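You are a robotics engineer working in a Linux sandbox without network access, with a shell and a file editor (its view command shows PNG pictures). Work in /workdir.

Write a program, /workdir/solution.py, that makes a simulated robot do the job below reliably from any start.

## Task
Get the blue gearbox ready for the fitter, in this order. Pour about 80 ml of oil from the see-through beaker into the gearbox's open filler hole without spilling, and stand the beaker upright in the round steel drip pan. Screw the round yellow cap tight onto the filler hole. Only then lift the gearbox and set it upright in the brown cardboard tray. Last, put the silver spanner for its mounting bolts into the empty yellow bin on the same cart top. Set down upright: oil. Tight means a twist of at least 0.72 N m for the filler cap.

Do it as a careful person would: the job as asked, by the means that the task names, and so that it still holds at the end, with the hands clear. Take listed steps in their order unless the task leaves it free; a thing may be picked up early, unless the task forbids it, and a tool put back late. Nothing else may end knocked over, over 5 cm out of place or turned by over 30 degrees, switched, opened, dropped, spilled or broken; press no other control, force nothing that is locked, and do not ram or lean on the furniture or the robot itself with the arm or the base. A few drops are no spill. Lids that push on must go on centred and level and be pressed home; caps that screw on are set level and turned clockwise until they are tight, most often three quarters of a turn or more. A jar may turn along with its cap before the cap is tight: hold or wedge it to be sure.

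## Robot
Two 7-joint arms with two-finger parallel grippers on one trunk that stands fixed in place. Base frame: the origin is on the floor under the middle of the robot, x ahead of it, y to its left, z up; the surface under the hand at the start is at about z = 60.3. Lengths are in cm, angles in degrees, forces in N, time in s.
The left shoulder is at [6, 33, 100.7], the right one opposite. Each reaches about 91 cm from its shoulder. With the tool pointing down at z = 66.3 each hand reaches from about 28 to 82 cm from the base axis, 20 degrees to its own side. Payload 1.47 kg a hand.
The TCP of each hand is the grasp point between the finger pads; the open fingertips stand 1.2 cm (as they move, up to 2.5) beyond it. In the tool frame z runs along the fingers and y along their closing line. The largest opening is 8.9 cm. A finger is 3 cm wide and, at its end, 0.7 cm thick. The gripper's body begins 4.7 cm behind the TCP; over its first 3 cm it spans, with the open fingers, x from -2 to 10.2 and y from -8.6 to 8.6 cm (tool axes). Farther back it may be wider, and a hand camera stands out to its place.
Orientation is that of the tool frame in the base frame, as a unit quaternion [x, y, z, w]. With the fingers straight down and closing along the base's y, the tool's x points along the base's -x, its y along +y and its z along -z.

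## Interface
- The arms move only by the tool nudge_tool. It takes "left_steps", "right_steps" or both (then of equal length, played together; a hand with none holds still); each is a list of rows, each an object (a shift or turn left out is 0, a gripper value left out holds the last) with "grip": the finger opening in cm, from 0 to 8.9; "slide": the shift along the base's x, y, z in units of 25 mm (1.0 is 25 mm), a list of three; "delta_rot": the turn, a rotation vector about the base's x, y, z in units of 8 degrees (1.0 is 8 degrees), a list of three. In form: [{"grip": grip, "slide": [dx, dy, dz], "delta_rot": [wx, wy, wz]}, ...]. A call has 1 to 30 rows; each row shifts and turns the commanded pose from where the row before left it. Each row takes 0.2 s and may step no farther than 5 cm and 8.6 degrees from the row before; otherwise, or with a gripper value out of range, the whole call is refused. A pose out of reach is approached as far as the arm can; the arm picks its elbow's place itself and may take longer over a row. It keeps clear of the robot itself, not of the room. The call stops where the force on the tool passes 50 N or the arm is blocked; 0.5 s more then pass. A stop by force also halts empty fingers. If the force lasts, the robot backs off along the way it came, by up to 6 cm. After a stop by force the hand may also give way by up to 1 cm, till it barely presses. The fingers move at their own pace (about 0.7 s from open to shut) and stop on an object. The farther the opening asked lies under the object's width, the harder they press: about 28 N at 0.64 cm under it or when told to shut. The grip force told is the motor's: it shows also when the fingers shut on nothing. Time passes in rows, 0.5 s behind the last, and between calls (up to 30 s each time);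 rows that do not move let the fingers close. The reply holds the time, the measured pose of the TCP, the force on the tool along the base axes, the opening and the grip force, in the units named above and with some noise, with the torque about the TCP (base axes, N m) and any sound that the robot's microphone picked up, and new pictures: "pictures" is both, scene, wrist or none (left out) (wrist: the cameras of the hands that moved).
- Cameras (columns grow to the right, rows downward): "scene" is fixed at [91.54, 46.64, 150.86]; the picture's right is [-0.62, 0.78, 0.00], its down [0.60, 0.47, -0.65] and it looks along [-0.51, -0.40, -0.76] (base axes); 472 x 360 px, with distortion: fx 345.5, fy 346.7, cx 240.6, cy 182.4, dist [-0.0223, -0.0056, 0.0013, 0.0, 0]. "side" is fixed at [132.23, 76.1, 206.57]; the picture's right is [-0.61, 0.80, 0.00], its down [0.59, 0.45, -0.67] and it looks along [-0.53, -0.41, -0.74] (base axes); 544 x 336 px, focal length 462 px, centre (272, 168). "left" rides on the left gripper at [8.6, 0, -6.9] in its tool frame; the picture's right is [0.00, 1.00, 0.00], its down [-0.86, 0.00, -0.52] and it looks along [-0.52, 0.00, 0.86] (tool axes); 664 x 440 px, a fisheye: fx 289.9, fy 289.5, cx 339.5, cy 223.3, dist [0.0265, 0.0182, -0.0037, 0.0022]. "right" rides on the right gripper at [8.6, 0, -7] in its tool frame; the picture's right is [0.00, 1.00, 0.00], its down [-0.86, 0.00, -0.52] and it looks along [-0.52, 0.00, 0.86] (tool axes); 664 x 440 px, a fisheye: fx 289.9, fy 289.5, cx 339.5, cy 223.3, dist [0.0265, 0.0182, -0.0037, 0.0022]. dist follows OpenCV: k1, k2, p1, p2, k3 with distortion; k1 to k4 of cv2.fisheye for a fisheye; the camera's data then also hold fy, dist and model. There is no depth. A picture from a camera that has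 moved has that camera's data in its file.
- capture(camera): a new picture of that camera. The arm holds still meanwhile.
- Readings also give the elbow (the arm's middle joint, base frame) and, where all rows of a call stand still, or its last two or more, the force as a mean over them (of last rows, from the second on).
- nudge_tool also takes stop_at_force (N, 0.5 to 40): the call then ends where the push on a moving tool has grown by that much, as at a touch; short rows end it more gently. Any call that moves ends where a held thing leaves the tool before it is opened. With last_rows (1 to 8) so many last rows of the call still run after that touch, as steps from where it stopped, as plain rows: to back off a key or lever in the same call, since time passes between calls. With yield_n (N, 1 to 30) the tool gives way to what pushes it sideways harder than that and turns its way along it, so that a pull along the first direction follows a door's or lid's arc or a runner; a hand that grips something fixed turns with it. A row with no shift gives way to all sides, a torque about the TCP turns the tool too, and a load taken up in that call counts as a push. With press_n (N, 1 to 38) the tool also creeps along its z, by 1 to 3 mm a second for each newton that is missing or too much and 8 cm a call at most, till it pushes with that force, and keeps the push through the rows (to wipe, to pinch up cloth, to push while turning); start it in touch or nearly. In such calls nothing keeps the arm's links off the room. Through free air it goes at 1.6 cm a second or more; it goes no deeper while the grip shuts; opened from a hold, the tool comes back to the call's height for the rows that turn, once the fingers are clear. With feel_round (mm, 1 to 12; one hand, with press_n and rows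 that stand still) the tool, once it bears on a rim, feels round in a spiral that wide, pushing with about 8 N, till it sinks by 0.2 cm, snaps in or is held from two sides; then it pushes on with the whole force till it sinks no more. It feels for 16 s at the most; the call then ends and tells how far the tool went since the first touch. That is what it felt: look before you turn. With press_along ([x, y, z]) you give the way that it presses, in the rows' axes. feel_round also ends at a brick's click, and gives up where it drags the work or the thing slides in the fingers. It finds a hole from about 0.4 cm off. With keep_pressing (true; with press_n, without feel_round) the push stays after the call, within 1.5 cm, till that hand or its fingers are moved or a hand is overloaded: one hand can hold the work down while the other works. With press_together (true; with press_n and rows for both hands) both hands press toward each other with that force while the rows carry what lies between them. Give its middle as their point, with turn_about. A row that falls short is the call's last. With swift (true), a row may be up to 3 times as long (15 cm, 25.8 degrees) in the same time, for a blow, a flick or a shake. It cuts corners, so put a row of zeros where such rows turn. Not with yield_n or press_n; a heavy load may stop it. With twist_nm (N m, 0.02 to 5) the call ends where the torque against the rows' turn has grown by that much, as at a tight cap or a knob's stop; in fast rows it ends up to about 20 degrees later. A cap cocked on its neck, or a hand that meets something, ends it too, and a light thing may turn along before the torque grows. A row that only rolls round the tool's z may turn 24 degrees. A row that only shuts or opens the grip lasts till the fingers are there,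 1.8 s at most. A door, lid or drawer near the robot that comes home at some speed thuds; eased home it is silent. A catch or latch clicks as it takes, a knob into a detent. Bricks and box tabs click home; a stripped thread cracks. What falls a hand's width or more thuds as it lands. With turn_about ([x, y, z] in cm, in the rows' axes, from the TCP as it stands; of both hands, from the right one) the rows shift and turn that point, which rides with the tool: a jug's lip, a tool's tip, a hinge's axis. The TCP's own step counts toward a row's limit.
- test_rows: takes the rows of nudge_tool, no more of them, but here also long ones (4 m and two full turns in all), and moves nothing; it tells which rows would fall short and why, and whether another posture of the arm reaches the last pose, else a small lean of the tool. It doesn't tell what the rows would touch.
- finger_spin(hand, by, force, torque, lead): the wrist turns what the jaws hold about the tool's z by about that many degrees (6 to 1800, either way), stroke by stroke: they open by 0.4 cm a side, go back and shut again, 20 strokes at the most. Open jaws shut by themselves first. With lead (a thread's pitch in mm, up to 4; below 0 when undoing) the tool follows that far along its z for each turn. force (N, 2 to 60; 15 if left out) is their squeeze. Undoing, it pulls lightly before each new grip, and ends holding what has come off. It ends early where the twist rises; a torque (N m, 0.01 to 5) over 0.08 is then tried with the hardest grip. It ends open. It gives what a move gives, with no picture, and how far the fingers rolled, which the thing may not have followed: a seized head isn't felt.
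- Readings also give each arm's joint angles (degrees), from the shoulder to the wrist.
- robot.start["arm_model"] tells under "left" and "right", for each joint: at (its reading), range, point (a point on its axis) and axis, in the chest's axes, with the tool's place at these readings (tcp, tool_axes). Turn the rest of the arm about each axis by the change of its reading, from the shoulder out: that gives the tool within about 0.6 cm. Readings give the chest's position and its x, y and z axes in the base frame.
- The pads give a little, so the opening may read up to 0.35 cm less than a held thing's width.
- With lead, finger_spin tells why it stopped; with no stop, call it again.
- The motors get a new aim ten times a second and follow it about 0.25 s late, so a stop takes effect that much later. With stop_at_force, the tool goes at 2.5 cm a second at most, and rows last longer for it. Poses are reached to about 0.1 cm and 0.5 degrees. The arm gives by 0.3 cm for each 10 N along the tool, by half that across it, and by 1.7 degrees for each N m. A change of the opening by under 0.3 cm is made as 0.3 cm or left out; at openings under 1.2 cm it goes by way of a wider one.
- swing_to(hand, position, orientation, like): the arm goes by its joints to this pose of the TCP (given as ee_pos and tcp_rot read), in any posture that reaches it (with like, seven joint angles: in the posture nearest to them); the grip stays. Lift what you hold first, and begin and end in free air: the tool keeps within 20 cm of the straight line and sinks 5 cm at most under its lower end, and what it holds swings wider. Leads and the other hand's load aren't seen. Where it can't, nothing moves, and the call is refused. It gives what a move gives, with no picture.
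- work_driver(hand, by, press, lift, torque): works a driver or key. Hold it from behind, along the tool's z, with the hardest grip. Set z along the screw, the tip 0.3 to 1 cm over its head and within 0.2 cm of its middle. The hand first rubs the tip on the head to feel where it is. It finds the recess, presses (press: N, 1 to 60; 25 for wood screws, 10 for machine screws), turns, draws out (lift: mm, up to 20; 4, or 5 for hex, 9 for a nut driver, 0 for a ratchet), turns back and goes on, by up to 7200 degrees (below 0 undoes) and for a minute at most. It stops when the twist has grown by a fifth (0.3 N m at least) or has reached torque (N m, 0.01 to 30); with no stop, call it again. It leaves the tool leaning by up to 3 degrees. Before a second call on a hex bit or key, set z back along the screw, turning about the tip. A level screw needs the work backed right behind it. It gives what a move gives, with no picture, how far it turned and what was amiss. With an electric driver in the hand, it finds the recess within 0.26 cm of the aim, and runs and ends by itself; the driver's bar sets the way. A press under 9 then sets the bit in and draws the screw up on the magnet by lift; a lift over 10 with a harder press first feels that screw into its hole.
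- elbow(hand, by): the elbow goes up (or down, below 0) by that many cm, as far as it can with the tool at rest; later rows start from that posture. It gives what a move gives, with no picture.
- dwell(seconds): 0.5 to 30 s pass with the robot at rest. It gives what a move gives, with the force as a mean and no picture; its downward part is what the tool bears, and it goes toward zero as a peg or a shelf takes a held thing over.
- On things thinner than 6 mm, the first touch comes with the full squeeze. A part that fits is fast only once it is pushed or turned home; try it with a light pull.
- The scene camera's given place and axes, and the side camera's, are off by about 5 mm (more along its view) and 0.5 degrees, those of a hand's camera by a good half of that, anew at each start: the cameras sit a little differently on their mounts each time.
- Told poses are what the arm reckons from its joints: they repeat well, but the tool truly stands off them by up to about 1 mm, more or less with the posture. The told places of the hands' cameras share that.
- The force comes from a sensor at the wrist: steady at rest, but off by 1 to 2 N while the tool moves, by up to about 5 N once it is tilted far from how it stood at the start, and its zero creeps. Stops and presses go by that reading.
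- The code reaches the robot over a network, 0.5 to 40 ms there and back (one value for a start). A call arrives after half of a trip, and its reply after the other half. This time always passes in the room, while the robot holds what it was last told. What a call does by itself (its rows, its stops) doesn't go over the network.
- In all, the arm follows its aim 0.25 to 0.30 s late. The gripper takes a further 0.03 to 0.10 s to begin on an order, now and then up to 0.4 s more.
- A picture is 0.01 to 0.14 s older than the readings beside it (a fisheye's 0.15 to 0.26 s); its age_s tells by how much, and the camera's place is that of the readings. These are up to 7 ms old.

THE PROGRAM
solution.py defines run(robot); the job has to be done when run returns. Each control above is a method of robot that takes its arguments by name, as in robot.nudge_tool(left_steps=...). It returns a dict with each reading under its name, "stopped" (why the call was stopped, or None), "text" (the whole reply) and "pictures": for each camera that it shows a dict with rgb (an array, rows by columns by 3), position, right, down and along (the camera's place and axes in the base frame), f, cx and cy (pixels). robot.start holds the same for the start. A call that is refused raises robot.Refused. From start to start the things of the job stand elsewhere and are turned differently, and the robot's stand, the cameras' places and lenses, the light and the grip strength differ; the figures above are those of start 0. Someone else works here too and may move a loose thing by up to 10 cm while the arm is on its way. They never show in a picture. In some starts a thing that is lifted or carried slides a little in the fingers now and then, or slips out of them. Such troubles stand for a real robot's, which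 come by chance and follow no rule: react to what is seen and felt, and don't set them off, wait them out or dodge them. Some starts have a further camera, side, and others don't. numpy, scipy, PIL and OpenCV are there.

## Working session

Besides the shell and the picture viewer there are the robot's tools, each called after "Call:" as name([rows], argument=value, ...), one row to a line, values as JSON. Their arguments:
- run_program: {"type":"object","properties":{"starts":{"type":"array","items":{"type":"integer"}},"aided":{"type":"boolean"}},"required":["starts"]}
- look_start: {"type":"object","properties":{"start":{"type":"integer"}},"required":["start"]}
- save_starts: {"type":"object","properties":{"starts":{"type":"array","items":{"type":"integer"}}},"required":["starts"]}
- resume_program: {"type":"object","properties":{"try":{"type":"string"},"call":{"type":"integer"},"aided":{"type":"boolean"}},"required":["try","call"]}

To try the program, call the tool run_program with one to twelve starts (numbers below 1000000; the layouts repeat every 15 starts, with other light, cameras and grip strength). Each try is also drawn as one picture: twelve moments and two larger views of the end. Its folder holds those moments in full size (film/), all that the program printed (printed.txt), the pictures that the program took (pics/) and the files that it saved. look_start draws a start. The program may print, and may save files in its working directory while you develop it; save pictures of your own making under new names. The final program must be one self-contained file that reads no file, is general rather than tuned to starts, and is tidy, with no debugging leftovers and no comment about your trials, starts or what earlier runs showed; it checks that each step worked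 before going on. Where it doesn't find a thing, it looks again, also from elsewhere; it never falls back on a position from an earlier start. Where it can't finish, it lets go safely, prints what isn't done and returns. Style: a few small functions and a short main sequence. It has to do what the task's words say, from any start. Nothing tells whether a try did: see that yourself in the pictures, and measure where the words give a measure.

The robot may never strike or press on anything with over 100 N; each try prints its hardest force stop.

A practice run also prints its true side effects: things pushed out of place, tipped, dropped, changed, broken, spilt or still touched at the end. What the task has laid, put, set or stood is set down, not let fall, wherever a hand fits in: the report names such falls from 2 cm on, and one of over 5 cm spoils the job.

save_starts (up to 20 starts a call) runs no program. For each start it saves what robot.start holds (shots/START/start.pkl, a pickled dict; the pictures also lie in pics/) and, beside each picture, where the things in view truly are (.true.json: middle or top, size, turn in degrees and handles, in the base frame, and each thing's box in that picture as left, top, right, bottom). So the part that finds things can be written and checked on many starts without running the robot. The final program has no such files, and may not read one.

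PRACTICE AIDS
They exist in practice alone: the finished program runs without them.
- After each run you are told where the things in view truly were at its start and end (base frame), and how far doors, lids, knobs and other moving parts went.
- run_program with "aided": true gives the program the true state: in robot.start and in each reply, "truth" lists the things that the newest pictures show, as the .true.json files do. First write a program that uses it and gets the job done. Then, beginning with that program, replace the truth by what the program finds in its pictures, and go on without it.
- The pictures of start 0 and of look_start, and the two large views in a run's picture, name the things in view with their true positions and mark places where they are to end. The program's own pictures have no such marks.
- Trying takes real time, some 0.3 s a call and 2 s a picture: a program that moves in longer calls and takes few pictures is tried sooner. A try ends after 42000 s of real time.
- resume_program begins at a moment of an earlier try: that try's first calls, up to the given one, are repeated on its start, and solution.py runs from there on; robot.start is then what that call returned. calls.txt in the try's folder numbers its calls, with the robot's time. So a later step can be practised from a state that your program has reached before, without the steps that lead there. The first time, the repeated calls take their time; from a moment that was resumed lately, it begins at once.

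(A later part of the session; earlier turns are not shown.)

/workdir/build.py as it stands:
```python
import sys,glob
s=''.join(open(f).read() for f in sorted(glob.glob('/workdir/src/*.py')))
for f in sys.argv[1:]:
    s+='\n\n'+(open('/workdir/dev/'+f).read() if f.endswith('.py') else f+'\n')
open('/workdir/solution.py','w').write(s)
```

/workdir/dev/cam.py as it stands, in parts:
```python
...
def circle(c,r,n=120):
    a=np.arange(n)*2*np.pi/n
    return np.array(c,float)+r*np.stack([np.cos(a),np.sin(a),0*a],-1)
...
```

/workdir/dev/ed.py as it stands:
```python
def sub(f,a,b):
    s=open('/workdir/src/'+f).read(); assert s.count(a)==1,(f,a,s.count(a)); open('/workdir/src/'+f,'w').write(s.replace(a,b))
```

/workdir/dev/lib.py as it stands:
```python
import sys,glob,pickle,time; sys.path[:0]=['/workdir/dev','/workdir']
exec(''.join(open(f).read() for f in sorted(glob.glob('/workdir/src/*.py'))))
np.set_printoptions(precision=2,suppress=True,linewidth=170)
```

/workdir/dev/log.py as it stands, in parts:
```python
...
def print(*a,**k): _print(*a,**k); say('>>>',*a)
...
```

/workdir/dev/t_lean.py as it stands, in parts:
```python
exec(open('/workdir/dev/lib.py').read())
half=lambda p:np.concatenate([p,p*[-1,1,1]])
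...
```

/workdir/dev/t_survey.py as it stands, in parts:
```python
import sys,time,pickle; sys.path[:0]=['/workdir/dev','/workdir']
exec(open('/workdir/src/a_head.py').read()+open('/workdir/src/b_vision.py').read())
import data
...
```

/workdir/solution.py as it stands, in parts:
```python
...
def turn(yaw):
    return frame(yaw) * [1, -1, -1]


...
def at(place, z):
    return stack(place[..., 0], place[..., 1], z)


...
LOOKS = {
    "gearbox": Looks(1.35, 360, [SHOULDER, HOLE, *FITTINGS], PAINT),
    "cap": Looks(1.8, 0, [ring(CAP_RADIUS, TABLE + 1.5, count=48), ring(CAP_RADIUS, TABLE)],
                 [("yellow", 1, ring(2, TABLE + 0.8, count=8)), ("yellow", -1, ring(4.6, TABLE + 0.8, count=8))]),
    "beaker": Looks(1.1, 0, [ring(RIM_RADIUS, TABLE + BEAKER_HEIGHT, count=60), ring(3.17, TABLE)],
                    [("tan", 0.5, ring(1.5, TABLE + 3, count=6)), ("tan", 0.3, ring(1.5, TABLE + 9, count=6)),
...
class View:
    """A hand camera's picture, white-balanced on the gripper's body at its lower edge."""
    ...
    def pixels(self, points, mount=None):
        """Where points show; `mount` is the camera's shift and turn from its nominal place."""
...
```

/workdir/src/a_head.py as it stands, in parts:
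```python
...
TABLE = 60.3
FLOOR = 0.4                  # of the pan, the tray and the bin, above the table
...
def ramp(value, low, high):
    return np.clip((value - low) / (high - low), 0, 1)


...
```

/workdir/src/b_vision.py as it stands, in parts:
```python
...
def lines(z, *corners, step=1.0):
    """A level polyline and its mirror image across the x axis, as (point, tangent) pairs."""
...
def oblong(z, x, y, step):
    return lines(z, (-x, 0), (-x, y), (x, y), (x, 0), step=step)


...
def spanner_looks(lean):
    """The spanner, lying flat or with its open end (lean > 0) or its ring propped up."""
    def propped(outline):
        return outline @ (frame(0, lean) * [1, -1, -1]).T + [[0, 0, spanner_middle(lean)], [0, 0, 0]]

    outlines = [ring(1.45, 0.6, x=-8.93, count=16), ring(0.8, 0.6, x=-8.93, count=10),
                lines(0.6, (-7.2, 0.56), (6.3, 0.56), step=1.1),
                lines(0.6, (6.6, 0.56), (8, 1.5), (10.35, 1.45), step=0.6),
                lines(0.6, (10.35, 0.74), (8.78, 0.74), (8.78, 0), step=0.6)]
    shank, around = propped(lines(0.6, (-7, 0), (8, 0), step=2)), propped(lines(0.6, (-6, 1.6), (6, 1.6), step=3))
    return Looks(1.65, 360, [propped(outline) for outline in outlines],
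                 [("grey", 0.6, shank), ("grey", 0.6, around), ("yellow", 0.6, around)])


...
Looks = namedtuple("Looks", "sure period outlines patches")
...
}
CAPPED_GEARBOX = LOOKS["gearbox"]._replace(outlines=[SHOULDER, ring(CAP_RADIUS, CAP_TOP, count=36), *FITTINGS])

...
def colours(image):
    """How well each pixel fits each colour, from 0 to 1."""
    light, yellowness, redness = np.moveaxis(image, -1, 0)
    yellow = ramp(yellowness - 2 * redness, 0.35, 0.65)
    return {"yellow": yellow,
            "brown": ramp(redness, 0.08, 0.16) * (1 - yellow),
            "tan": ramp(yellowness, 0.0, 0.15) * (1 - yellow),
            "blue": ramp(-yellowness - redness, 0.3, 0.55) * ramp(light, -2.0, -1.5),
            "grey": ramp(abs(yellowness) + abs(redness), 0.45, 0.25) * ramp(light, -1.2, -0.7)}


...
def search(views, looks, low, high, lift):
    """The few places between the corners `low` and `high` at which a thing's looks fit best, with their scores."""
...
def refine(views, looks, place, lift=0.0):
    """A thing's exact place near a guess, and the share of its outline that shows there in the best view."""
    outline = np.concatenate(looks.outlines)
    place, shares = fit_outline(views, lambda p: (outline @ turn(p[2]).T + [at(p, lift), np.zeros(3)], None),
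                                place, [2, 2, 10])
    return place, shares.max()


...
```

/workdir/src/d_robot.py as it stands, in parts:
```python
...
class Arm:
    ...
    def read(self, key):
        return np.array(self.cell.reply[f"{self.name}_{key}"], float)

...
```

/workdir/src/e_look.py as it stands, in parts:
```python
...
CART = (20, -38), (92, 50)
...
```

```bash
cd /workdir; cat dev/t_lean.py; python3 build.py; cat > dev/show.py <<'EOF'
import sys,pickle; sys.path.insert(0,'/workdir')
from solution import *
def load(run): return pickle.load(open(f'/workdir/runs/{run}/log.pkl','rb'))
def view(L,i): return View(L[i]['pic'],L[i]['mount'])
def draw(L,i,outlines,scale=1.5):
    v=view(L,i); im=cv2.resize(np.ascontiguousarray(L[i]['pic']['rgb'][...,::-1]),None,fx=scale,fy=scale,interpolation=cv2.INTER_CUBIC)
    for k,o in enumerate(outlines):
        for p in v.pixels(o[:,0]): cv2.circle(im,tuple(int(x) for x in (p+.5)*scale),1,[(0,0,255),(255,0,0),(0,160,0)][k%3],-1)
    return im
def put(looks,p,lift=0): return np.concatenate(looks.outlines)@turn(p[2]).T+[at(p,lift),np.zeros(3)]
EOF
python3 - <<'EOF'
import sys; sys.path.insert(0,'/workdir/dev')
from show import *
L=load('027_start36'); p=np.array([52.5+16.74,13.6+22.8,95+178.5])
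ims=[draw(L,i,[put(LOOKS['spanner'],p)],1.0) for i in range(4)]
cv2.imwrite('v/a.png',np.vstack([np.hstack(ims[:2]),np.hstack(ims[2:])]))
EOF
```

```text
exec(open('/workdir/dev/lib.py').read())
half=lambda p:np.concatenate([p,p*[-1,1,1]])
EDGE=Looks(1.9,180,[lines(TABLE+2.2,(-7,.3),(7,.3),step=1.4),half(lines(TABLE+3,(7.6,.4),(10.4,.4),(10.4,0),step=.5))],
   [("grey",1.2,lines(TABLE+2.2,(-9,0),(9,0),step=1.5)),("grey",.6,oblong(TABLE+1,12,1.4,3))])
def test(r):
    L=pickle.load(open(f'/workdir/runs/{r}/log.pkl','rb')); seen=set()
    idx=[i for i,l in enumerate(L) if 'find_spanner' in l['who']]
    for i in idx[1::2]:
        t=L[i]['raw']['spanner']; key=(tuple(np.round(t['centre'])),)
        if key in seen: continue
        seen.add(key); last=L[i]['places']['spanner'][:2]
        if abs(last-t['centre'][:2]).max()>16: continue
        V=[View(L[k]['pic'],L[k]['mount']) for k in (i-1,i)]
        s=f"{r} {t['centre']} tilt {t['tilt']}:"
        for n,lk in [('E',EDGE)]+[]:
            p,su=find(V,lk,last-16,last+16,FLOOR/2); s+=f" {n}:{su:.2f}{'*' if np.hypot(*(p[:2]-t['centre'][:2]))<1.5 else ''}"
        print(s,flush=True)
for r in sys.argv[1:]: test(r)
```

View /workdir/v/a.png

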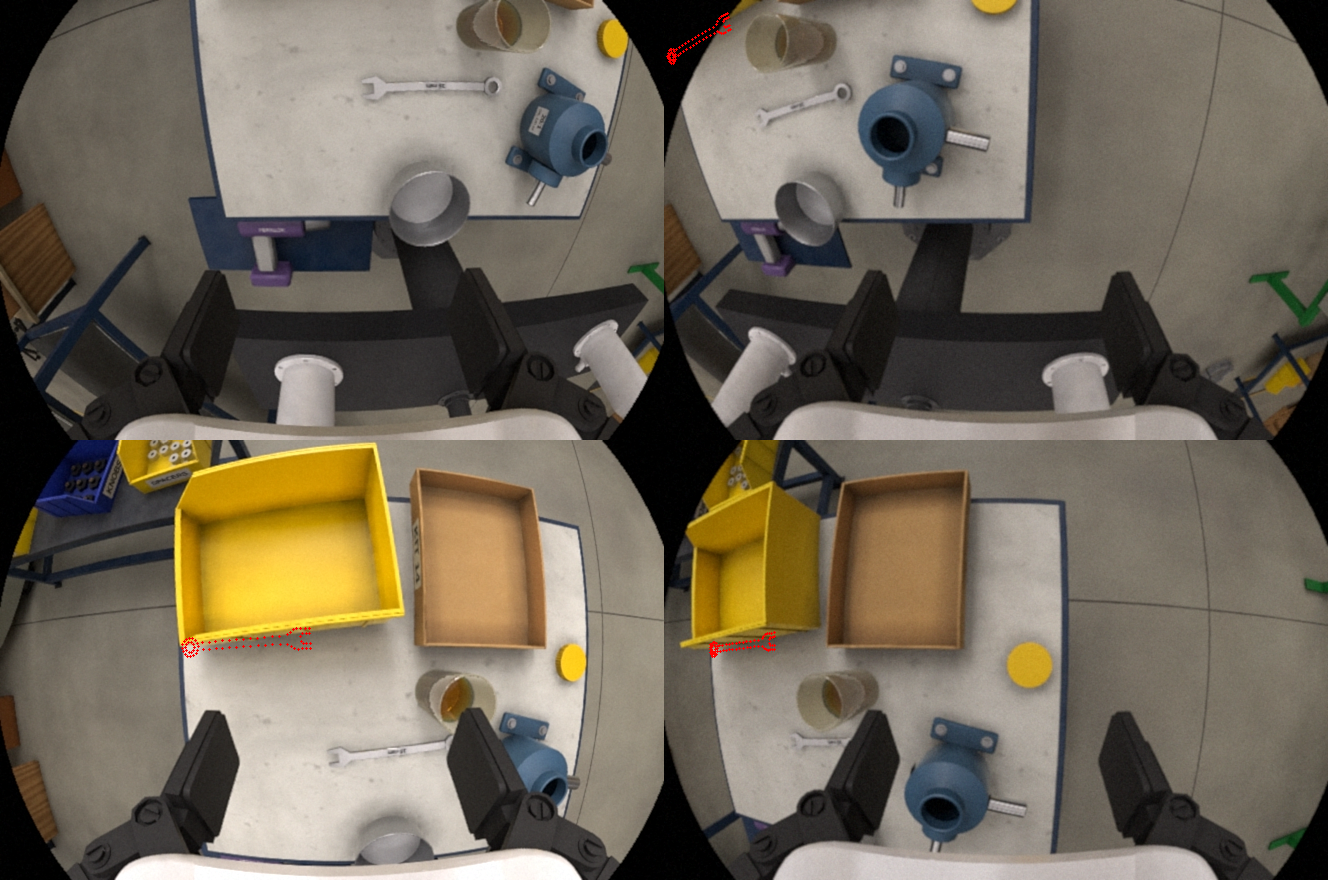

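```bash
cd /workdir; cat > dev/t_edge.py <<'EOF'
import sys; sys.path.insert(0,'/workdir/dev')
from show import *
half=lambda p:np.concatenate([p,p*[-1,1,1]])
O=[lines(TABLE+2.2,(-7,.3),(7,.3),step=1.4),half(lines(TABLE+3,(7.6,.4),(10.4,.4),(10.4,0),step=.5))]
ar=oblong(TABLE+2.2,11.5,1.2,3); sh=lines(TABLE+2.2,(-9,0),(9,0),step=1.5)
M={'E0':Looks(1.9,180,O,[("grey",1.2,sh),("grey",.6,oblong(TABLE+1,12,1.4,3))]),
   'E1':Looks(1.9,180,O,[("grey",.6,sh),("grey",.6,ar),("yellow",-2,ar),("brown",-2,ar),("blue",-3,ar)]),
   'E2':Looks(1.9,180,O,[("grey",2,ar)]),
   'F':LOOKS['spanner']}
def test(r):
    L=load(r); seen=set()
    idx=[i for i,l in enumerate(L) if 'find_spanner' in l['who']]
    for i in idx[1::2]:
        t=L[i]['raw']['spanner']; last=L[i]['places']['spanner'][:2]; key=(*np.round(t['centre']),*np.round(last/3))
        if key in seen: continue
        seen.add(key)
        V=[view(L,k) for k in (i-1,i)]
        s=f"{r} {i} {t['centre']} tilt {t['tilt']} {'far' if abs(last-t['centre'][:2]).max()>16 else ''}:"
        for n,lk in M.items():
            fits=[(*refine(V,lk,p,FLOOR/2),sc) for p,sc in search(V,lk,last-16,last+16,FLOOR/2)]
            tr=[f for f in fits if np.hypot(*(f[0][:2]-t['centre'][:2]))<4]; fa=[f for f in fits if np.hypot(*(f[0][:2]-t['centre'][:2]))>=8]
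            b=lambda F:'%.2f+%.2f'%max(((f[1],f[2]) for f in F),key=sum) if F else '    -    '
            s+=f"  {n}: {b(tr)} / {b(fa)}"
        print(s,flush=True)
for r in sys.argv[1:]: test(r)
EOF
export OMP_NUM_THREADS=1; (python3 dev/t_edge.py $(ls runs | grep ^025) > /tmp/o1 &  python3 dev/t_edge.py $(ls runs | grep ^026) > /tmp/o2; wait); cat /tmp/o1 /tmp/o2 | sed 's/_start/_/' | awk '{print}' | cut -c1-170
```

```text
025_0 5 [42.0, 22.0, 60.7] tilt 0 :  E0: 0.43+1.23 / 0.69+1.20  E1: 0.43+0.95 / 0.67+0.96  E2: 0.43+1.33 / 0.57+1.36  F: 0.95+1.10 / 0.48+0.85
025_0 15 [43.2, 22.4, 60.7] tilt 0 :  E0: 0.46+1.24 / 0.64+1.23  E1: 0.46+0.95 / 0.56+0.96  E2: 0.46+1.34 / 0.57+1.35  F: 0.93+1.14 / 0.44+0.81
025_0 35 [43.5, 22.2, 60.7] tilt 0 :  E0: 0.43+1.24 / 0.63+1.25  E1: 0.43+0.95 / 0.59+0.96  E2: 0.43+1.33 / 0.63+1.35  F: 0.94+1.14 / 0.47+0.81
025_0 45 [43.9, 22.2, 60.7] tilt 0 :  E0: 0.46+1.24 / 0.72+1.25  E1: 0.46+0.95 / 0.54+0.96  E2: 0.46+1.33 / 0.72+1.35  F: 0.95+1.16 / 0.37+0.84
025_0 55 [47.0, 20.8, 60.6] tilt 179 :  E0:     -     / 0.57+1.25  E1: 0.47+1.04 / 0.46+0.91  E2: 0.47+1.42 / 0.61+1.28  F: 0.94+1.17 / 0.45+0.86
025_1 5 [42.5, 29.0, 60.7] tilt 0 :  E0: 0.43+1.24 / 0.75+1.28  E1: 0.43+0.95 / 0.75+1.03  E2: 0.43+1.34 / 0.62+1.45  F: 0.96+1.13 / 0.44+0.86
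025_1 15 [57.9, 35.9, 60.7] tilt 0 :  E0: 0.38+1.27 / 0.81+1.27  E1: 0.38+0.98 / 0.74+0.99  E2:     -     / 0.81+1.43  F: 0.96+1.16 / 0.44+0.93
025_11 5 [45.7, 21.0, 60.7] tilt 0 :  E0: 0.51+1.24 / 0.54+1.18  E1: 0.51+0.96 / 0.46+0.88  E2: 0.51+1.34 / 0.46+1.26  F: 0.95+1.17 / 0.62+0.88
025_11 25 [62.9, 25.5, 60.6] tilt 179 :  E0:     -     / 0.65+1.09  E1:     -     / 0.65+0.88  E2:     -     / 0.63+1.14  F: 0.99+1.17 / 0.56+0.81
025_13 5 [46.1, 37.0, 60.7] tilt 0 :  E0:     -     / 0.76+1.23  E1: 0.43+0.92 / 0.76+0.91  E2:     -     / 0.76+1.29  F: 0.95+1.14 / 0.51+0.82
025_13 15 [49.4, 39.0, 61.2] tilt 91 :  E0: 0.87+1.31 / 0.73+1.24  E1: 0.87+1.02 / 0.75+0.84  E2: 0.87+1.40 / 0.75+1.37  F: 0.40+0.91 / 0.35+0.87
025_2 5 [49.9, 19.3, 60.7] tilt 0 :  E0: 0.47+1.25 / 0.80+1.11  E1: 0.47+0.96 / 0.62+0.92  E2: 0.47+1.35 / 0.60+1.30  F: 0.96+1.19 / 0.55+0.84
025_2 15 [60.1, 21.3, 60.6] tilt 179 :  E0: 0.56+1.32 / 0.78+1.28  E1: 0.56+1.03 / 0.57+1.02  E2: 0.56+1.42 / 0.58+1.44  F: 0.99+1.20 / 0.46+0.84
025_2 25 [74.3, 15.5, 64.7] tilt 158 :  E0:     -     / 0.75+1.29  E1:     -     / 0.56+0.95  E2:     -     / 0.69+1.36  F: 0.75+1.05 / 0.40+0.92
025_2 31 [74.3, 15.5, 64.7] tilt 158 :  E0:     -     / 0.89+1.17  E1:     -     / 0.26+0.89  E2:     -     / 0.60+1.13  F: 0.72+1.03 / 0.43+0.85
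025_3 5 [47.1, 36.5, 60.7] tilt 0 :  E0:     -     / 0.74+1.26  E1:     -     / 0.73+0.98  E2: 0.36+1.30 / 0.69+1.47  F: 0.97+1.18 / 0.43+0.97
025_3 19 [66.3, 61.6, 0.3] tilt 179 far:  E0:     -     / 0.76+1.21  E1:     -     / 0.74+0.88  E2:     -     / 0.68+1.40  F: 0.39+0.81 / 0.35+0.95
025_4 5 [46.7, 25.8, 60.7] tilt 0 :  E0: 0.54+1.25 / 0.68+1.28  E1: 0.54+0.96 / 0.61+1.06  E2: 0.54+1.34 / 0.79+1.31  F: 0.96+1.10 / 0.47+0.86
025_4 15 [50.8, 26.3, 60.7] tilt 0 :  E0:     -     / 0.66+1.29  E1: 0.48+0.92 / 0.69+1.05  E2: 0.48+1.31 / 0.69+1.48  F: 0.94+1.10 / 0.52+0.89
025_4 25 [66.1, 28.0, 61.1] tilt 0 :  E0:     -     / 0.76+0.93  E1:     -     / 0.69+0.64  E2:     -     / 0.75+1.29  F: 0.82+1.19 / 0.36+0.90
025_5 5 [45.0, 24.8, 60.7] tilt 0 :  E0: 0.40+1.25 / 0.73+1.19  E1: 0.40+0.96 / 0.73+0.86  E2: 0.40+1.35 / 0.73+1.16  F: 0.95+1.11 / 0.53+0.88
025_5 15 [49.9, 26.2, 60.7] tilt 0 :  E0: 0.44+1.28 / 0.65+1.23  E1: 0.43+0.97 / 0.65+0.98  E2: 0.43+1.35 / 0.76+1.36  F: 0.95+1.16 / 0.47+0.85
025_5 25 [63.9, 26.5, 64.8] tilt 22 :  E0:     -     / 0.40+1.17  E1:     -     / 0.36+0.89  E2:     -     / 0.46+1.24  F:     -     / 0.45+0.75
025_5 31 [63.9, 26.5, 64.8] tilt 22 :  E0:     -     / 0.71+1.01  E1:     -     / 0.36+0.80  E2:     -     / 0.56+1.15  F:     -     / 0.41+0.87
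025_6 5 [52.5, 13.6, 60.7] tilt 0 :  E0: 0.53+1.26 / 0.60+1.32  E1: 0.53+0.97 / 0.69+0.95  E2: 0.53+1.36 / 0.55+1.20  F: 0.92+1.09 / 0.44+0.85
025_6 15 [52.8, 13.7, 60.7] tilt 0 :  E0: 0.50+1.28 / 0.66+1.34  E1: 0.50+0.99 / 0.64+0.96  E2: 0.50+1.38 / 0.64+1.33  F: 0.90+1.09 / 0.48+0.89
025_6 25 [68.8, 17.3, 61.9] tilt 90 :  E0:     -     / 0.63+1.03  E1:     -     / 0.75+0.00  E2:     -     / 0.72+0.76  F:     -     / 0.50+0.75
025_6 31 [68.8, 17.3, 61.9] tilt 90 far:  E0:     -     / 0.75+1.00  E1:     -     / 0.72+0.02  E2:     -     / 0.72+0.80  F:     -     / 0.59+0.66
025_6 43 [68.8, 17.3, 61.9] tilt 90 :  E0:     -     / 0.77+1.02  E1:     -     / 0.79+0.13  E2:     -     / 0.76+0.80  F:     -     / 0.63+0.70
025_7 5 [39.4, 14.3, 60.7] tilt 0 :  E0: 0.39+1.19 / 0.73+1.21  E1: 0.39+0.91 / 0.66+0.78  E2: 0.39+1.29 / 0.66+1.19  F: 0.96+1.14 / 0.59+0.82
025_7 15 [49.2, 27.3, 60.7] tilt 0 :  E0: 0.61+1.29 / 0.37+1.11  E1: 0.61+1.01 / 0.27+0.73  E2: 0.61+1.39 / 0.50+1.22  F: 0.99+1.11 / 0.39+0.89
025_8 5 [45.9, 19.2, 60.7] tilt 0 :  E0: 0.43+1.24 / 0.48+1.30  E1: 0.43+0.96 / 0.38+0.98  E2: 0.43+1.34 / 0.38+1.35  F: 0.93+1.13 / 0.52+0.93
025_8 15 [55.9, 22.9, 64.4] tilt 158 :  E0:     -     / 0.48+1.11  E1:     -     / 0.44+0.83  E2:     -     / 0.44+1.20  F:     -     / 0.32+0.84
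025_8 25 [56.7, 20.5, 64.5] tilt 157 :  E0:     -     / 0.53+1.13  E1:     -     / 0.42+0.88  E2:     -     / 0.42+1.25  F: 0.38+0.86 / 0.37+0.91
025_8 32 [75.4, 26.1, 61.0] tilt 179 :  E0: 0.53+0.95 / 0.61+0.89  E1:     -     / 0.72+0.62  E2:     -     / 0.82+1.09  F: 0.67+1.21 / 0.63+0.75
025_9 5 [46.1, 30.0, 60.7] tilt 0 :  E0: 0.56+1.23 / 0.73+1.32  E1: 0.56+0.93 / 0.75+1.06  E2: 0.56+1.32 / 0.67+1.52  F: 0.98+1.14 / 0.47+0.88
025_9 15 [55.7, 27.6, 60.7] tilt 0 :  E0: 0.37+1.20 / 0.72+1.25  E1: 0.43+0.93 / 0.71+0.91  E2: 0.43+1.32 / 0.72+1.46  F: 0.96+1.19 / 0.57+0.96
026_1 5 [42.5, 29.0, 60.7] tilt 0 :  E0: 0.41+1.24 / 0.76+1.27  E1: 0.41+0.95 / 0.76+1.02  E2: 0.41+1.33 / 0.67+1.44  F: 0.96+1.14 / 0.45+0.86
026_1 15 [65.6, 30.4, 61.1] tilt 0 :  E0:     -     / 0.51+1.04  E1:     -     / 0.27+0.84  E2:     -     / 0.21+1.21  F: 0.81+1.20 / 0.54+0.85
026_12 5 [57.5, 22.4, 60.7] tilt 0 :  E0: 0.61+1.27 / 0.74+1.24  E1: 0.61+0.98 / 0.74+0.97  E2: 0.61+1.37 / 0.58+1.41  F: 0.94+1.11 / 0.56+0.86
026_12 15 [59.3, 23.1, 60.6] tilt 179 :  E0: 0.46+1.25 / 0.72+1.20  E1: 0.38+0.95 / 0.57+0.96  E2: 0.38+1.33 / 0.74+1.41  F: 0.98+1.16 / 0.59+0.88
026_12 22 [77.8, 23.1, 61.0] tilt 179 :  E0: 0.49+0.94 / 0.63+1.09  E1:     -     / 0.70+0.70  E2:     -     / 0.74+1.25  F: 0.89+1.27 / 0.36+0.93
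026_14 9 [36.6, 40.1, 60.7] tilt 0 :  E0:     -     / 0.53+1.14  E1:     -     / 0.53+0.87  E2:     -     / 0.53+1.23  F: 0.95+1.09 / 0.62+0.78
026_15 5 [42.0, 22.0, 60.7] tilt 0 :  E0: 0.47+1.23 / 0.72+1.37  E1: 0.47+0.94 / 0.75+1.09  E2: 0.47+1.32 / 0.72+1.58  F: 0.96+1.12 / 0.43+0.89
026_15 15 [47.9, 22.8, 60.7] tilt 0 :  E0: 0.60+1.26 / 0.73+1.32  E1: 0.60+0.97 / 0.65+0.99  E2: 0.60+1.35 / 0.69+1.49  F: 0.98+1.17 / 0.41+0.89
026_15 20 [41.1, 15.8, 60.7] tilt 0 :  E0: 0.43+1.23 / 0.52+1.17  E1: 0.43+0.94 / 0.48+0.81  E2: 0.52+1.33 / 0.48+1.18  F: 0.94+1.11 / 0.55+0.85
026_15 27 [65.8, 31.0, 61.1] tilt 0 :  E0:     -     / 0.64+0.91  E1:     -     / 0.68+0.26  E2:     -     / 0.68+1.06  F: 0.78+1.12 / 0.69+0.76
026_2 5 [49.9, 19.3, 60.7] tilt 0 :  E0: 0.55+1.23 / 0.52+1.27  E1: 0.52+0.94 / 0.56+0.94  E2: 0.55+1.33 / 0.56+1.31  F: 0.96+1.19 / 0.49+0.85
026_2 15 [62.6, 23.6, 60.7] tilt 0 :  E0:     -     / 0.77+1.30  E1: 0.60+0.95 / 0.75+1.05  E2: 0.60+1.33 / 0.75+1.53  F: 0.98+1.19 / 0.43+0.84
026_2 20 [53.4, 21.0, 60.7] tilt 0 :  E0: 0.48+1.25 / 0.73+1.30  E1: 0.48+0.97 / 0.69+1.06  E2: 0.48+1.35 / 0.69+1.49  F: 0.95+1.12 / 0.50+0.94
026_2 27 [82.4, 22.2, 61.1] tilt 0 :  E0: 0.67+0.96 / 0.80+0.99  E1:     -     / 0.80+0.44  E2:     -     / 0.81+1.13  F: 0.90+1.30 / 0.57+0.75
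026_21 5 [52.5, 13.6, 60.7] tilt 0 :  E0: 0.51+1.25 / 0.57+1.35  E1: 0.51+0.96 / 0.53+0.95  E2: 0.51+1.35 / 0.58+1.31  F: 0.96+1.11 / 0.44+0.84
026_21 15 [74.2, 21.6, 68.3] tilt 135 :  E0:     -     / 0.41+1.15  E1:     -     / 0.56+0.96  E2:     -     / 0.56+1.34  F:     -     / 0.42+0.90
026_24 5 [46.1, 30.0, 60.7] tilt 0 :  E0: 0.54+1.22 / 0.80+1.25  E1: 0.54+0.93 / 0.79+0.99  E2: 0.54+1.30 / 0.71+1.43  F: 0.95+1.13 / 0.46+0.89
026_24 15 [48.5, 29.6, 61.9] tilt 90 far:  E0:     -     / 0.72+1.29  E1:     -     / 0.73+1.09  E2:     -     / 0.57+1.59  F:     -     / 0.51+0.99
026_25 5 [54.8, 25.8, 60.7] tilt 0 :  E0:     -     / 0.74+1.25  E1: 0.41+0.88 / 0.73+1.00  E2:     -     / 0.61+1.46  F: 0.94+1.13 / 0.56+0.87
026_25 15 [63.4, 25.4, 61.9] tilt 90 :  E0: 0.57+1.40 / 0.78+1.25  E1: 0.57+1.11 / 0.69+1.01  E2: 0.70+1.47 / 0.68+1.43  F: 0.53+0.92 / 0.43+0.84
026_26 5 [45.7, 21.0, 60.7] tilt 0 :  E0: 0.52+1.24 / 0.45+1.18  E1: 0.52+0.95 / 0.60+0.77  E2: 0.52+1.34 / 0.45+1.28  F: 0.91+1.13 / 0.59+0.89
026_26 15 [60.5, 24.0, 60.7] tilt 0 :  E0:     -     / 0.55+1.10  E1:     -     / 0.41+0.77  E2:     -     / 0.50+1.19  F: 0.96+1.21 / 0.55+0.88
026_26 20 [55.7, 15.4, 60.7] tilt 0 :  E0: 0.49+1.24 / 0.63+1.31  E1: 0.49+0.95 / 0.54+0.92  E2: 0.49+1.34 / 0.48+1.27  F: 0.94+1.16 / 0.53+0.92
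026_26 27 [77.8, 27.3, 61.1] tilt 0 :  E0:     -     / 0.65+1.08  E1:     -     / 0.51+0.61  E2:     -     / 0.79+1.16  F: 0.84+1.26 / 0.45+0.79
026_4 5 [46.7, 25.8, 60.7] tilt 0 :  E0: 0.56+1.24 / 0.79+1.19  E1: 0.56+0.95 / 0.65+1.05  E2: 0.56+1.34 / 0.65+1.49  F: 0.96+1.11 / 0.54+0.85
026_4 15 [53.3, 26.5, 60.7] tilt 0 :  E0: 0.56+1.23 / 0.75+1.26  E1: 0.53+0.93 / 0.69+0.98  E2: 0.53+1.31 / 0.69+1.43  F: 0.97+1.17 / 0.66+0.84
026_4 20 [51.5, 26.0, 60.7] tilt 0 :  E0: 0.59+1.24 / 0.36+1.07  E1: 0.53+0.93 / 0.41+0.77  E2: 0.59+1.32 / 0.41+1.16  F: 0.97+1.09 / 0.52+0.86
026_4 27 [71.9, 28.4, 61.1] tilt 0 :  E0: 0.50+0.92 / 0.67+0.87  E1:     -     / 0.66+0.46  E2:     -     / 0.67+1.19  F: 0.72+1.25 / 0.61+0.75
026_5 5 [45.0, 24.8, 60.7] tilt 0 :  E0: 0.52+1.25 / 0.77+1.19  E1: 0.52+0.96 / 0.77+0.86  E2: 0.52+1.35 / 0.37+1.21  F: 0.95+1.10 / 0.46+0.94
026_5 15 [61.1, 28.6, 65.2] tilt 31 :  E0:     -     / 0.56+1.16  E1:     -     / 0.54+0.86  E2:     -     / 0.53+1.24  F:     -     / 0.47+0.79
026_7 5 [39.4, 14.3, 60.7] tilt 0 :  E0: 0.47+1.19 / 0.72+1.21  E1: 0.47+0.90 / 0.66+0.78  E2: 0.47+1.29 / 0.66+1.19  F: 0.96+1.15 / 0.60+0.81
026_7 15 [46.4, 35.4, 60.6] tilt 179 :  E0:     -     / 0.79+1.21  E1:     -     / 0.64+0.97  E2:     -     / 0.64+1.43  F: 0.99+1.17 / 0.57+0.87
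026_7 22 [68.4, 34.3, 61.0] tilt 179 :  E0:     -     / 0.55+1.13  E1:     -     / 0.51+0.59  E2:     -     / 0.75+1.26  F: 0.97+1.32 / 0.45+0.91
```

```bash
cd /workdir; grep -h -B1 "NOTE.*left the tool" runs/*/log.txt | grep "^#" | awk '{print $4}' | sort | uniq -c; python3 - <<'EOF'
import sys; sys.path.insert(0,'/workdir/dev')
from show import *
rows=[]
for r,ids in (('025_start13',(10,11,12,14,15)),('026_start25',(10,11,12,14,15)),('026_start24',(8,9,10,11,12))):
    L=load(r); t=L[15]['raw']['spanner']; row=[]
    for i in ids:
        v=view(L,i); c=v.pixels(np.array(t['centre'])); im=np.pad(L[i]['pic']['rgb'][...,::-1],((300,300),(300,300),(0,0)))
        x,y=(np.clip(c,-150,700)+300).astype(int); row.append(cv2.resize(im[y-100:y+100,x-100:x+100],(300,300),interpolation=cv2.INTER_CUBIC))
    rows.append(np.hstack(row))
cv2.imwrite('v/a.png',np.vstack(rows))
EOF
```

```text
      1 pack_gearbox/carry_gearbox/haul/move
      4 stow_spanner/move_spanner
      2 stow_spanner/move_spanner/take_up
      3 stow_spanner/move_spanner/take_up/rise
      1 stow_spanner/move_spanner/travel
      1 trial/stow_spanner/approach/travel
      1 trial/stow_spanner/set_down
      1 trial/stow_spanner/take_up
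      2 trial/stow_spanner/take_up/rise
      1 trial/stow_spanner/travel
```

View /workdir/v/a.png

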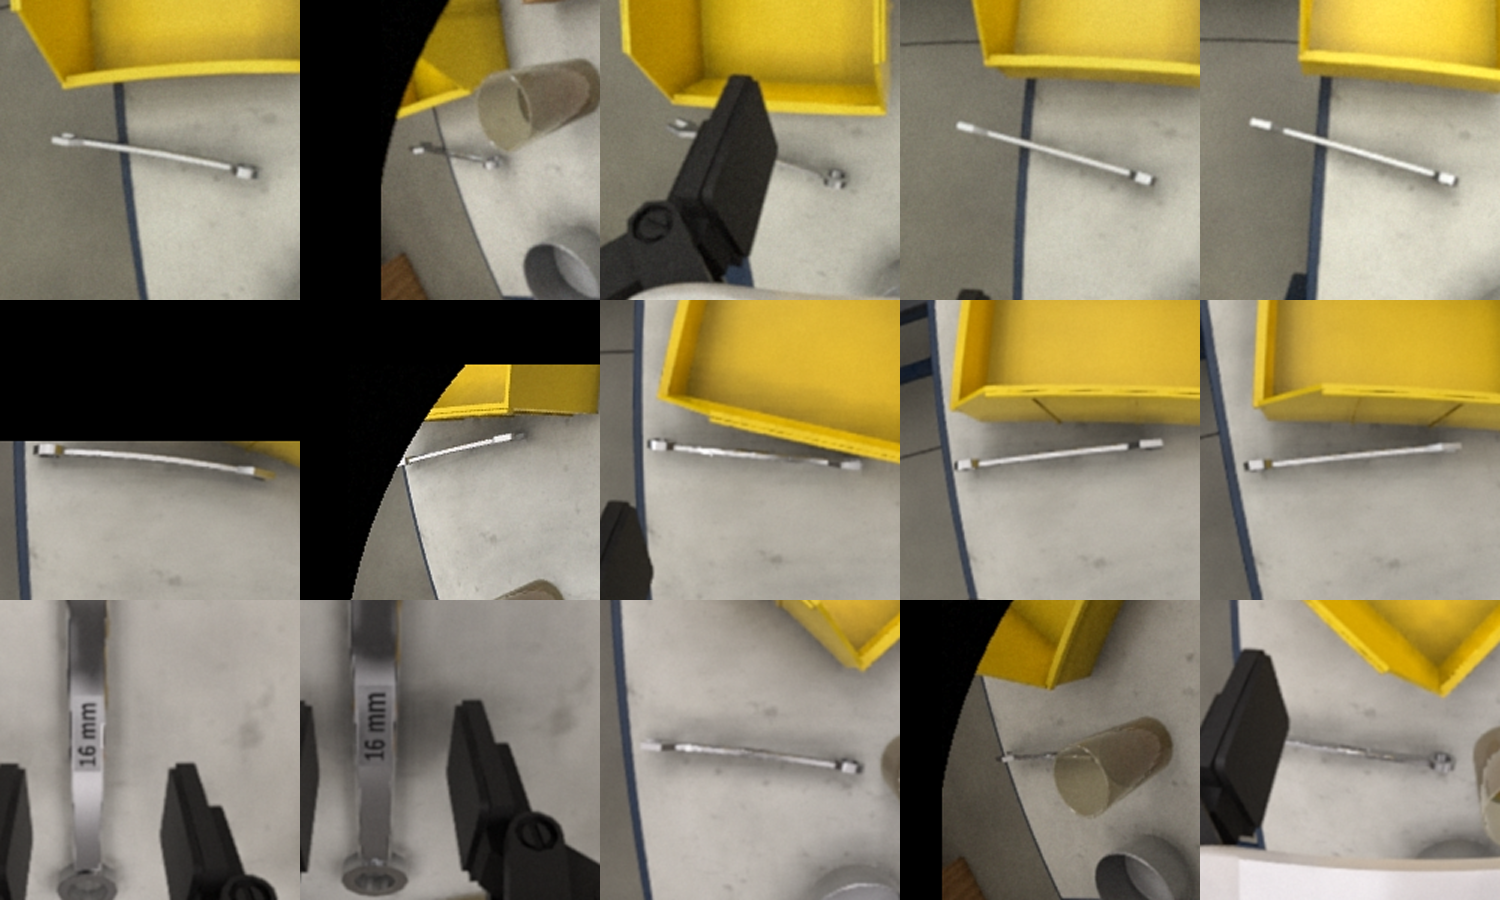

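```bash
cd /workdir; python3 - <<'EOF'
import sys; sys.path.insert(0,'/workdir/dev')
from ed import sub
sub('b_vision.py','''    return {"yellow": yellow,''','''    grey = ramp(abs(yellowness) + abs(redness), 0.45, 0.25) * ramp(light, -1.2, -0.7)
    thin_and_bright = cv2.morphologyEx(np.nan_to_num(light), cv2.MORPH_TOPHAT, np.ones((7, 7)))
    return {"yellow": yellow,''')
sub('b_vision.py','''            "grey": ramp(abs(yellowness) + abs(redness), 0.45, 0.25) * ramp(light, -1.2, -0.7)}''','''            "grey": grey,
            "glint": grey * ramp(thin_and_bright, 0.04, 0.15)}''')
s=open('dev/t_edge.py').read()
a=s.index("M={"); b=s.index("def test")
s=s[:a]+'''M={'E3':Looks(1.9,180,O,[("glint",2,sh)]),
   'E4':Looks(1.9,180,O,[("glint",2,sh),("glint",-1,ar)]),
   'F2':LOOKS['spanner']._replace(patches=LOOKS['spanner'].patches+[("glint",1,lines(TABLE+.6,(-7,0),(8,0),step=2))])}
'''+s[b:]
open('dev/t_edge.py','w').write(s)
EOF
python3 build.py; export OMP_NUM_THREADS=1; (python3 dev/t_edge.py $(ls runs | grep ^025) > /tmp/o1 &  python3 dev/t_edge.py $(ls runs | grep ^026) 027_start36 > /tmp/o2; wait); cat /tmp/o1 /tmp/o2 | sed 's/_start/_/' | grep -v " 5 \[" | cut -c1-170
```

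```text
025_0 15 [43.2, 22.4, 60.7] tilt 0 :  E3: 0.46+0.90 / 0.67+0.60  E4: 0.34+0.84 / 0.74+0.68  F2: 0.93+1.55 / 0.38+0.86
025_0 35 [43.5, 22.2, 60.7] tilt 0 :  E3: 0.45+0.91 / 0.59+0.61  E4: 0.34+0.85 / 0.69+0.67  F2: 0.94+1.57 / 0.41+0.85
025_0 45 [43.9, 22.2, 60.7] tilt 0 :  E3: 0.47+0.92 / 0.75+0.60  E4: 0.36+0.85 / 0.69+0.70  F2: 0.95+1.58 / 0.36+0.89
025_0 55 [47.0, 20.8, 60.6] tilt 179 :  E3: 0.42+1.17 / 0.59+0.58  E4: 0.42+1.11 / 0.59+0.57  F2: 0.94+1.63 / 0.32+0.95
025_1 15 [57.9, 35.9, 60.7] tilt 0 :  E3: 0.49+1.04 / 0.63+0.78  E4: 0.39+0.95 / 0.63+0.78  F2: 0.96+1.56 / 0.33+0.99
025_11 25 [62.9, 25.5, 60.6] tilt 179 :  E3: 0.47+1.21 / 0.53+0.91  E4: 0.38+1.14 / 0.72+0.63  F2: 0.99+1.63 / 0.38+0.95
025_13 15 [49.4, 39.0, 61.2] tilt 91 :  E3: 0.86+1.21 / 0.73+0.66  E4: 0.86+1.20 / 0.73+0.65  F2: 0.44+1.29 / 0.27+0.97
025_2 15 [60.1, 21.3, 60.6] tilt 179 :  E3: 0.42+1.21 / 0.75+0.60  E4: 0.47+1.15 / 0.75+0.59  F2: 0.99+1.67 / 0.39+0.92
025_2 25 [74.3, 15.5, 64.7] tilt 158 :  E3: 0.46+0.86 / 0.89+0.66  E4: 0.42+0.80 / 0.89+0.66  F2: 0.75+1.30 / 0.40+0.92
025_2 31 [74.3, 15.5, 64.7] tilt 158 :  E3: 0.46+1.11 / 0.88+0.70  E4: 0.46+1.07 / 0.88+0.70  F2: 0.72+1.46 / 0.43+0.85
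025_3 19 [66.3, 61.6, 0.3] tilt 179 far:  E3:     -     / 0.73+0.73  E4:     -     / 0.73+0.73  F2: 0.39+0.82 / 0.35+0.95
025_4 15 [50.8, 26.3, 60.7] tilt 0 :  E3: 0.43+0.94 / 0.70+0.66  E4: 0.43+0.88 / 0.70+0.65  F2: 0.94+1.48 / 0.52+0.89
025_4 25 [66.1, 28.0, 61.1] tilt 0 :  E3: 0.53+1.09 / 0.69+0.65  E4: 0.63+1.06 / 0.92+0.55  F2: 0.82+1.59 / 0.36+0.90
025_5 15 [49.9, 26.2, 60.7] tilt 0 :  E3: 0.44+1.09 / 0.76+0.60  E4: 0.54+1.01 / 0.76+0.60  F2: 0.95+1.52 / 0.47+0.85
025_5 25 [63.9, 26.5, 64.8] tilt 22 :  E3: 0.52+0.68 / 0.73+0.61  E4:     -     / 0.73+0.61  F2:     -     / 0.37+0.90
025_5 31 [63.9, 26.5, 64.8] tilt 22 :  E3: 0.49+0.83 / 0.65+0.60  E4:     -     / 0.65+0.60  F2: 0.53+0.98 / 0.41+0.87
025_6 15 [52.8, 13.7, 60.7] tilt 0 :  E3: 0.47+0.96 / 0.67+0.56  E4: 0.47+0.93 / 0.67+0.56  F2: 0.89+1.44 / 0.54+1.03
025_6 25 [68.8, 17.3, 61.9] tilt 90 :  E3:     -     / 0.76+0.64  E4:     -     / 0.76+0.64  F2:     -     / 0.50+0.75
025_6 31 [68.8, 17.3, 61.9] tilt 90 far:  E3:     -     / 0.69+0.69  E4:     -     / 0.69+0.69  F2:     -     / 0.59+0.67
025_6 43 [68.8, 17.3, 61.9] tilt 90 :  E3:     -     / 0.65+0.70  E4:     -     / 0.65+0.70  F2:     -     / 0.63+0.70
025_7 15 [49.2, 27.3, 60.7] tilt 0 :  E3: 0.52+1.05 / 0.76+0.54  E4: 0.52+1.00 / 0.76+0.54  F2: 0.99+1.49 / 0.45+0.96
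025_8 15 [55.9, 22.9, 64.4] tilt 158 :  E3:     -     / 0.38+0.46  E4:     -     / 0.32+0.44  F2: 0.49+1.01 / 0.36+0.86
025_8 25 [56.7, 20.5, 64.5] tilt 157 :  E3:     -     / 0.50+0.62  E4:     -     / 0.50+0.62  F2: 0.52+0.93 / 0.37+0.91
025_8 32 [75.4, 26.1, 61.0] tilt 179 :  E3: 0.53+1.19 / 0.60+0.90  E4: 0.53+1.11 / 0.60+0.89  F2: 0.66+1.67 / 0.63+0.97
025_9 15 [55.7, 27.6, 60.7] tilt 0 :  E3: 0.48+1.02 / 0.88+0.68  E4: 0.48+0.95 / 0.88+0.68  F2: 0.96+1.52 / 0.57+0.96
026_1 15 [65.6, 30.4, 61.1] tilt 0 :  E3: 0.49+1.14 / 0.72+0.65  E4: 0.43+1.09 / 0.72+0.65  F2: 0.81+1.62 / 0.54+0.86
026_12 15 [59.3, 23.1, 60.6] tilt 179 :  E3: 0.49+1.10 / 0.77+0.63  E4: 0.49+1.06 / 0.77+0.63  F2: 0.98+1.61 / 0.59+0.88
026_12 22 [77.8, 23.1, 61.0] tilt 179 :  E3: 0.44+1.19 / 0.75+0.77  E4: 0.41+1.13 / 0.75+0.77  F2: 0.90+1.73 / 0.36+0.93
026_14 9 [36.6, 40.1, 60.7] tilt 0 :  E3: 0.46+0.90 / 0.75+0.66  E4: 0.46+0.83 / 0.64+0.65  F2: 0.93+1.43 / 0.61+0.77
026_15 15 [47.9, 22.8, 60.7] tilt 0 :  E3: 0.52+1.03 / 0.88+0.60  E4: 0.56+0.96 / 0.88+0.60  F2: 0.98+1.57 / 0.47+0.90
026_15 20 [41.1, 15.8, 60.7] tilt 0 :  E3: 0.52+0.91 / 0.54+0.57  E4: 0.39+0.87 / 0.54+0.56  F2: 0.94+1.47 / 0.50+0.87
026_15 27 [65.8, 31.0, 61.1] tilt 0 :  E3: 0.55+0.77 / 0.68+0.80  E4: 0.55+0.73 / 0.68+0.80  F2: 0.78+1.32 / 0.69+0.76
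026_2 15 [62.6, 23.6, 60.7] tilt 0 :  E3: 0.48+1.02 / 0.71+0.82  E4: 0.41+0.97 / 0.71+0.81  F2: 0.98+1.59 / 0.44+0.90
026_2 20 [53.4, 21.0, 60.7] tilt 0 :  E3: 0.53+0.95 / 0.75+0.64  E4: 0.53+0.91 / 0.75+0.64  F2: 0.95+1.51 / 0.50+0.94
026_2 27 [82.4, 22.2, 61.1] tilt 0 :  E3: 0.56+1.17 / 0.85+0.69  E4: 0.56+1.12 / 0.85+0.69  F2: 0.90+1.71 / 0.50+0.81
026_21 15 [74.2, 21.6, 68.3] tilt 135 :  E3:     -     / 0.68+0.73  E4:     -     / 0.68+0.73  F2:     -     / 0.42+0.90
026_24 15 [48.5, 29.6, 61.9] tilt 90 far:  E3:     -     / 0.72+0.79  E4:     -     / 0.72+0.78  F2:     -     / 0.51+0.99
026_25 15 [63.4, 25.4, 61.9] tilt 90 :  E3: 0.57+1.28 / 0.74+0.67  E4: 0.57+1.27 / 0.74+0.67  F2: 0.48+1.31 / 0.31+1.01
026_26 15 [60.5, 24.0, 60.7] tilt 0 :  E3: 0.37+1.01 / 0.83+0.64  E4: 0.47+0.92 / 0.83+0.64  F2: 0.96+1.59 / 0.34+0.99
026_26 20 [55.7, 15.4, 60.7] tilt 0 :  E3: 0.51+0.97 / 0.69+0.69  E4: 0.51+0.90 / 0.69+0.69  F2: 0.94+1.54 / 0.47+0.83
026_26 27 [77.8, 27.3, 61.1] tilt 0 :  E3: 0.60+1.12 / 0.83+0.67  E4: 0.60+1.04 / 0.83+0.64  F2: 0.84+1.66 / 0.36+0.84
026_4 15 [53.3, 26.5, 60.7] tilt 0 :  E3: 0.42+0.95 / 0.76+0.65  E4: 0.42+0.87 / 0.76+0.65  F2: 0.97+1.52 / 0.52+0.79
026_4 20 [51.5, 26.0, 60.7] tilt 0 :  E3: 0.59+0.97 / 0.44+0.40  E4: 0.59+0.90 / 0.44+0.40  F2: 0.97+1.47 / 0.52+0.86
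026_4 27 [71.9, 28.4, 61.1] tilt 0 :  E3: 0.48+1.09 / 0.86+0.62  E4: 0.48+1.02 / 0.86+0.62  F2: 0.72+1.65 / 0.61+0.81
026_5 15 [61.1, 28.6, 65.2] tilt 31 :  E3:     -     / 0.80+0.63  E4:     -     / 0.80+0.63  F2:     -     / 0.47+0.79
026_7 15 [46.4, 35.4, 60.6] tilt 179 :  E3: 0.50+1.15 / 0.70+0.74  E4: 0.50+1.07 / 0.70+0.73  F2: 0.99+1.61 / 0.55+0.89
026_7 22 [68.4, 34.3, 61.0] tilt 179 :  E3: 0.52+1.14 / 0.71+0.82  E4: 0.52+1.10 / 0.71+0.81  F2: 0.97+1.79 / 0.45+0.91
027_36 90 [52.5, 13.6, 60.7] tilt 0 far:  E3:     -     / 0.73+0.66  E4:     -     / 0.73+0.66  F2:     -     / 0.53+0.91
027_36 96 [52.5, 13.6, 60.7] tilt 0 :  E3: 0.40+0.77 / 0.59+0.59  E4: 0.40+0.73 / 0.59+0.59  F2: 0.91+1.42 / 0.29+0.90
027_36 103 [83.9, 31.1, 61.1] tilt 0 :  E3: 0.56+1.15 / 0.83+0.69  E4: 0.56+1.09 / 0.83+0.69  F2: 0.94+1.69 / 0.64+0.86
```

```bash
cd /workdir; python3 - <<'EOF'
import sys; sys.path.insert(0,'/workdir/dev')
from ed import sub
sub('a_head.py','''    return Looks(1.65, 360, [propped(outline) for outline in outlines],
                 [("grey", 0.6, shank), ("grey", 0.6, around), ("yellow", 0.6, around)])''','''    return Looks(1.8, 360, [propped(outline) for outline in outlines],
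                 [("glint", 1.4, shank), ("grey", 0.6, shank), ("grey", 0.6, around), ("yellow", 0.6, around)])''')
sub('a_head.py','''CAPPED_GEARBOX =''','''SPANNER_ON_EDGE = Looks(1.7, 180, [lines(TABLE + 2.2, (-7, 0.3), (7, 0.3), step=1.4),
                                   lines(TABLE + 3, (7.6, 0.4), (10.4, 0.4), (10.4, 0), step=0.5),
                                   lines(TABLE + 3, (-7.6, 0.4), (-10.4, 0.4), (-10.4, 0), step=0.5)],
                        [("glint", 2, lines(TABLE + 2.2, (-9, 0), (9, 0), step=1.5))])
CAPPED_GEARBOX =''')
EOF
python3 build.py; cat > dev/t_sp.py <<'EOF'
import sys; sys.path.insert(0,'/workdir/dev')
from show import *
M={'E':SPANNER_ON_EDGE,**{l:spanner_looks(l) for l in (0,-23,23,-34,34)}}
def both(V,lk,lo,hi,t,lift):
    fits=[(*refine(V,lk,p,lift),sc) for p,sc in search(V,lk,lo,hi,lift)]
    d=lambda f:np.hypot(*(f[0][:2]-t['centre'][:2]))
    return [max([f[1]+f[2] for f in fits if c(d(f))],default=0) for c in (lambda x:x<4,lambda x:x>=8)]
def test(r):
    L=load(r); seen=set()
    for i in [i for i,l in enumerate(L) if l['who'].startswith('survey') and i>2 and all(L[i-k]['who'].startswith('survey') for k in (1,2,3)) and abs(l['pose'][4]-28)<2 and l['hand']=='right']:
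        t=L[i]['raw'].get('spanner'); key=('s',*np.round(t['centre']),*np.round(L[i]['truth'].get('gearbox',np.zeros(3))[:2]/20))
        if key in seen: continue
        seen.add(key); print('SURVEY',r,i,t['centre'],t['tilt'],'%.2f / %.2f'%tuple(both([view(L,k) for k in range(i-3,i+1)],M[0],*CART,t,0)),flush=True)
    idx=[i for i,l in enumerate(L) if 'find_spanner' in l['who']]
    for i in idx[1::2]:
        t=L[i]['raw']['spanner']; last=L[i]['places']['spanner'][:2]; key=(*np.round(t['centre']),*np.round(last/3))
        if key in seen or (t['tilt'] in (0,179) and t['centre'][2]>60 and len(seen)%3): seen.add(key); continue
        seen.add(key); V=[view(L,k) for k in (i-1,i)]
        print('CLOSE',r,i,t['centre'],t['tilt'],' '.join(f'{n}: %.2f/%.2f'%tuple(both(V,lk,last-16,last+16,t,FLOOR/2)) for n,lk in M.items()),flush=True)
for r in sys.argv[1:]: test(r)
EOF
export OMP_NUM_THREADS=1; (python3 dev/t_sp.py $(ls runs | grep ^025) $(ls runs | grep ^027 | head -6) > /tmp/o1 &  python3 dev/t_sp.py $(ls runs | grep ^026) $(ls runs | grep ^027 | tail -6) > /tmp/o2; wait); cat /tmp/o1 /tmp/o2 | sed 's/_start/_/' | grep CLOSE | cut -c7-170; cat /tmp/o1 /tmp/o2 | grep SURVEY | awk '{print $(NF-2),$NF,$(NF-3),$2,$3,$4,$5,$6}' | sort -n | head -22; echo; cat /tmp/o1 /tmp/o2 | grep SURVEY | awk '{print $NF,$(NF-2),$2,$3}' | sort -rn | head -8;  cat /tmp/o1 /tmp/o2 | grep -c SURVEY
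```

```text
0Traceback (most recent call last):
  File "<stdin>", line 3, in <module>
  File "/workdir/dev/ed.py", line 2, in sub
    s=open('/workdir/src/'+f).read(); assert s.count(a)==1,(f,a,s.count(a)); open('/workdir/src/'+f,'w').write(s.replace(a,b))
                                             ^^^^^^^^^^^^^
AssertionError: ('a_head.py', '    return Looks(1.65, 360, [propped(outline) for outline in outlines],\n                 [("grey", 0.6, shank), ("grey", 0.6, around), ("yellow", 0.6, around)])', 0)
Traceback (most recent call last):
  File "/workdir/dev/t_sp.py", line 3, in <module>
    M={'E':SPANNER_ON_EDGE,**{l:spanner_looks(l) for l in (0,-23,23,-34,34)}}
           ^^^^^^^^^^^^^^^
NameError: name 'SPANNER_ON_EDGE' is not defined
Traceback (most recent call last):
  File "/workdir/dev/t_sp.py", line 3, in <module>
    M={'E':SPANNER_ON_EDGE,**{l:spanner_looks(l) for l in (0,-23,23,-34,34)}}
           ^^^^^^^^^^^^^^^
NameError: name 'SPANNER_ON_EDGE' is not defined
```

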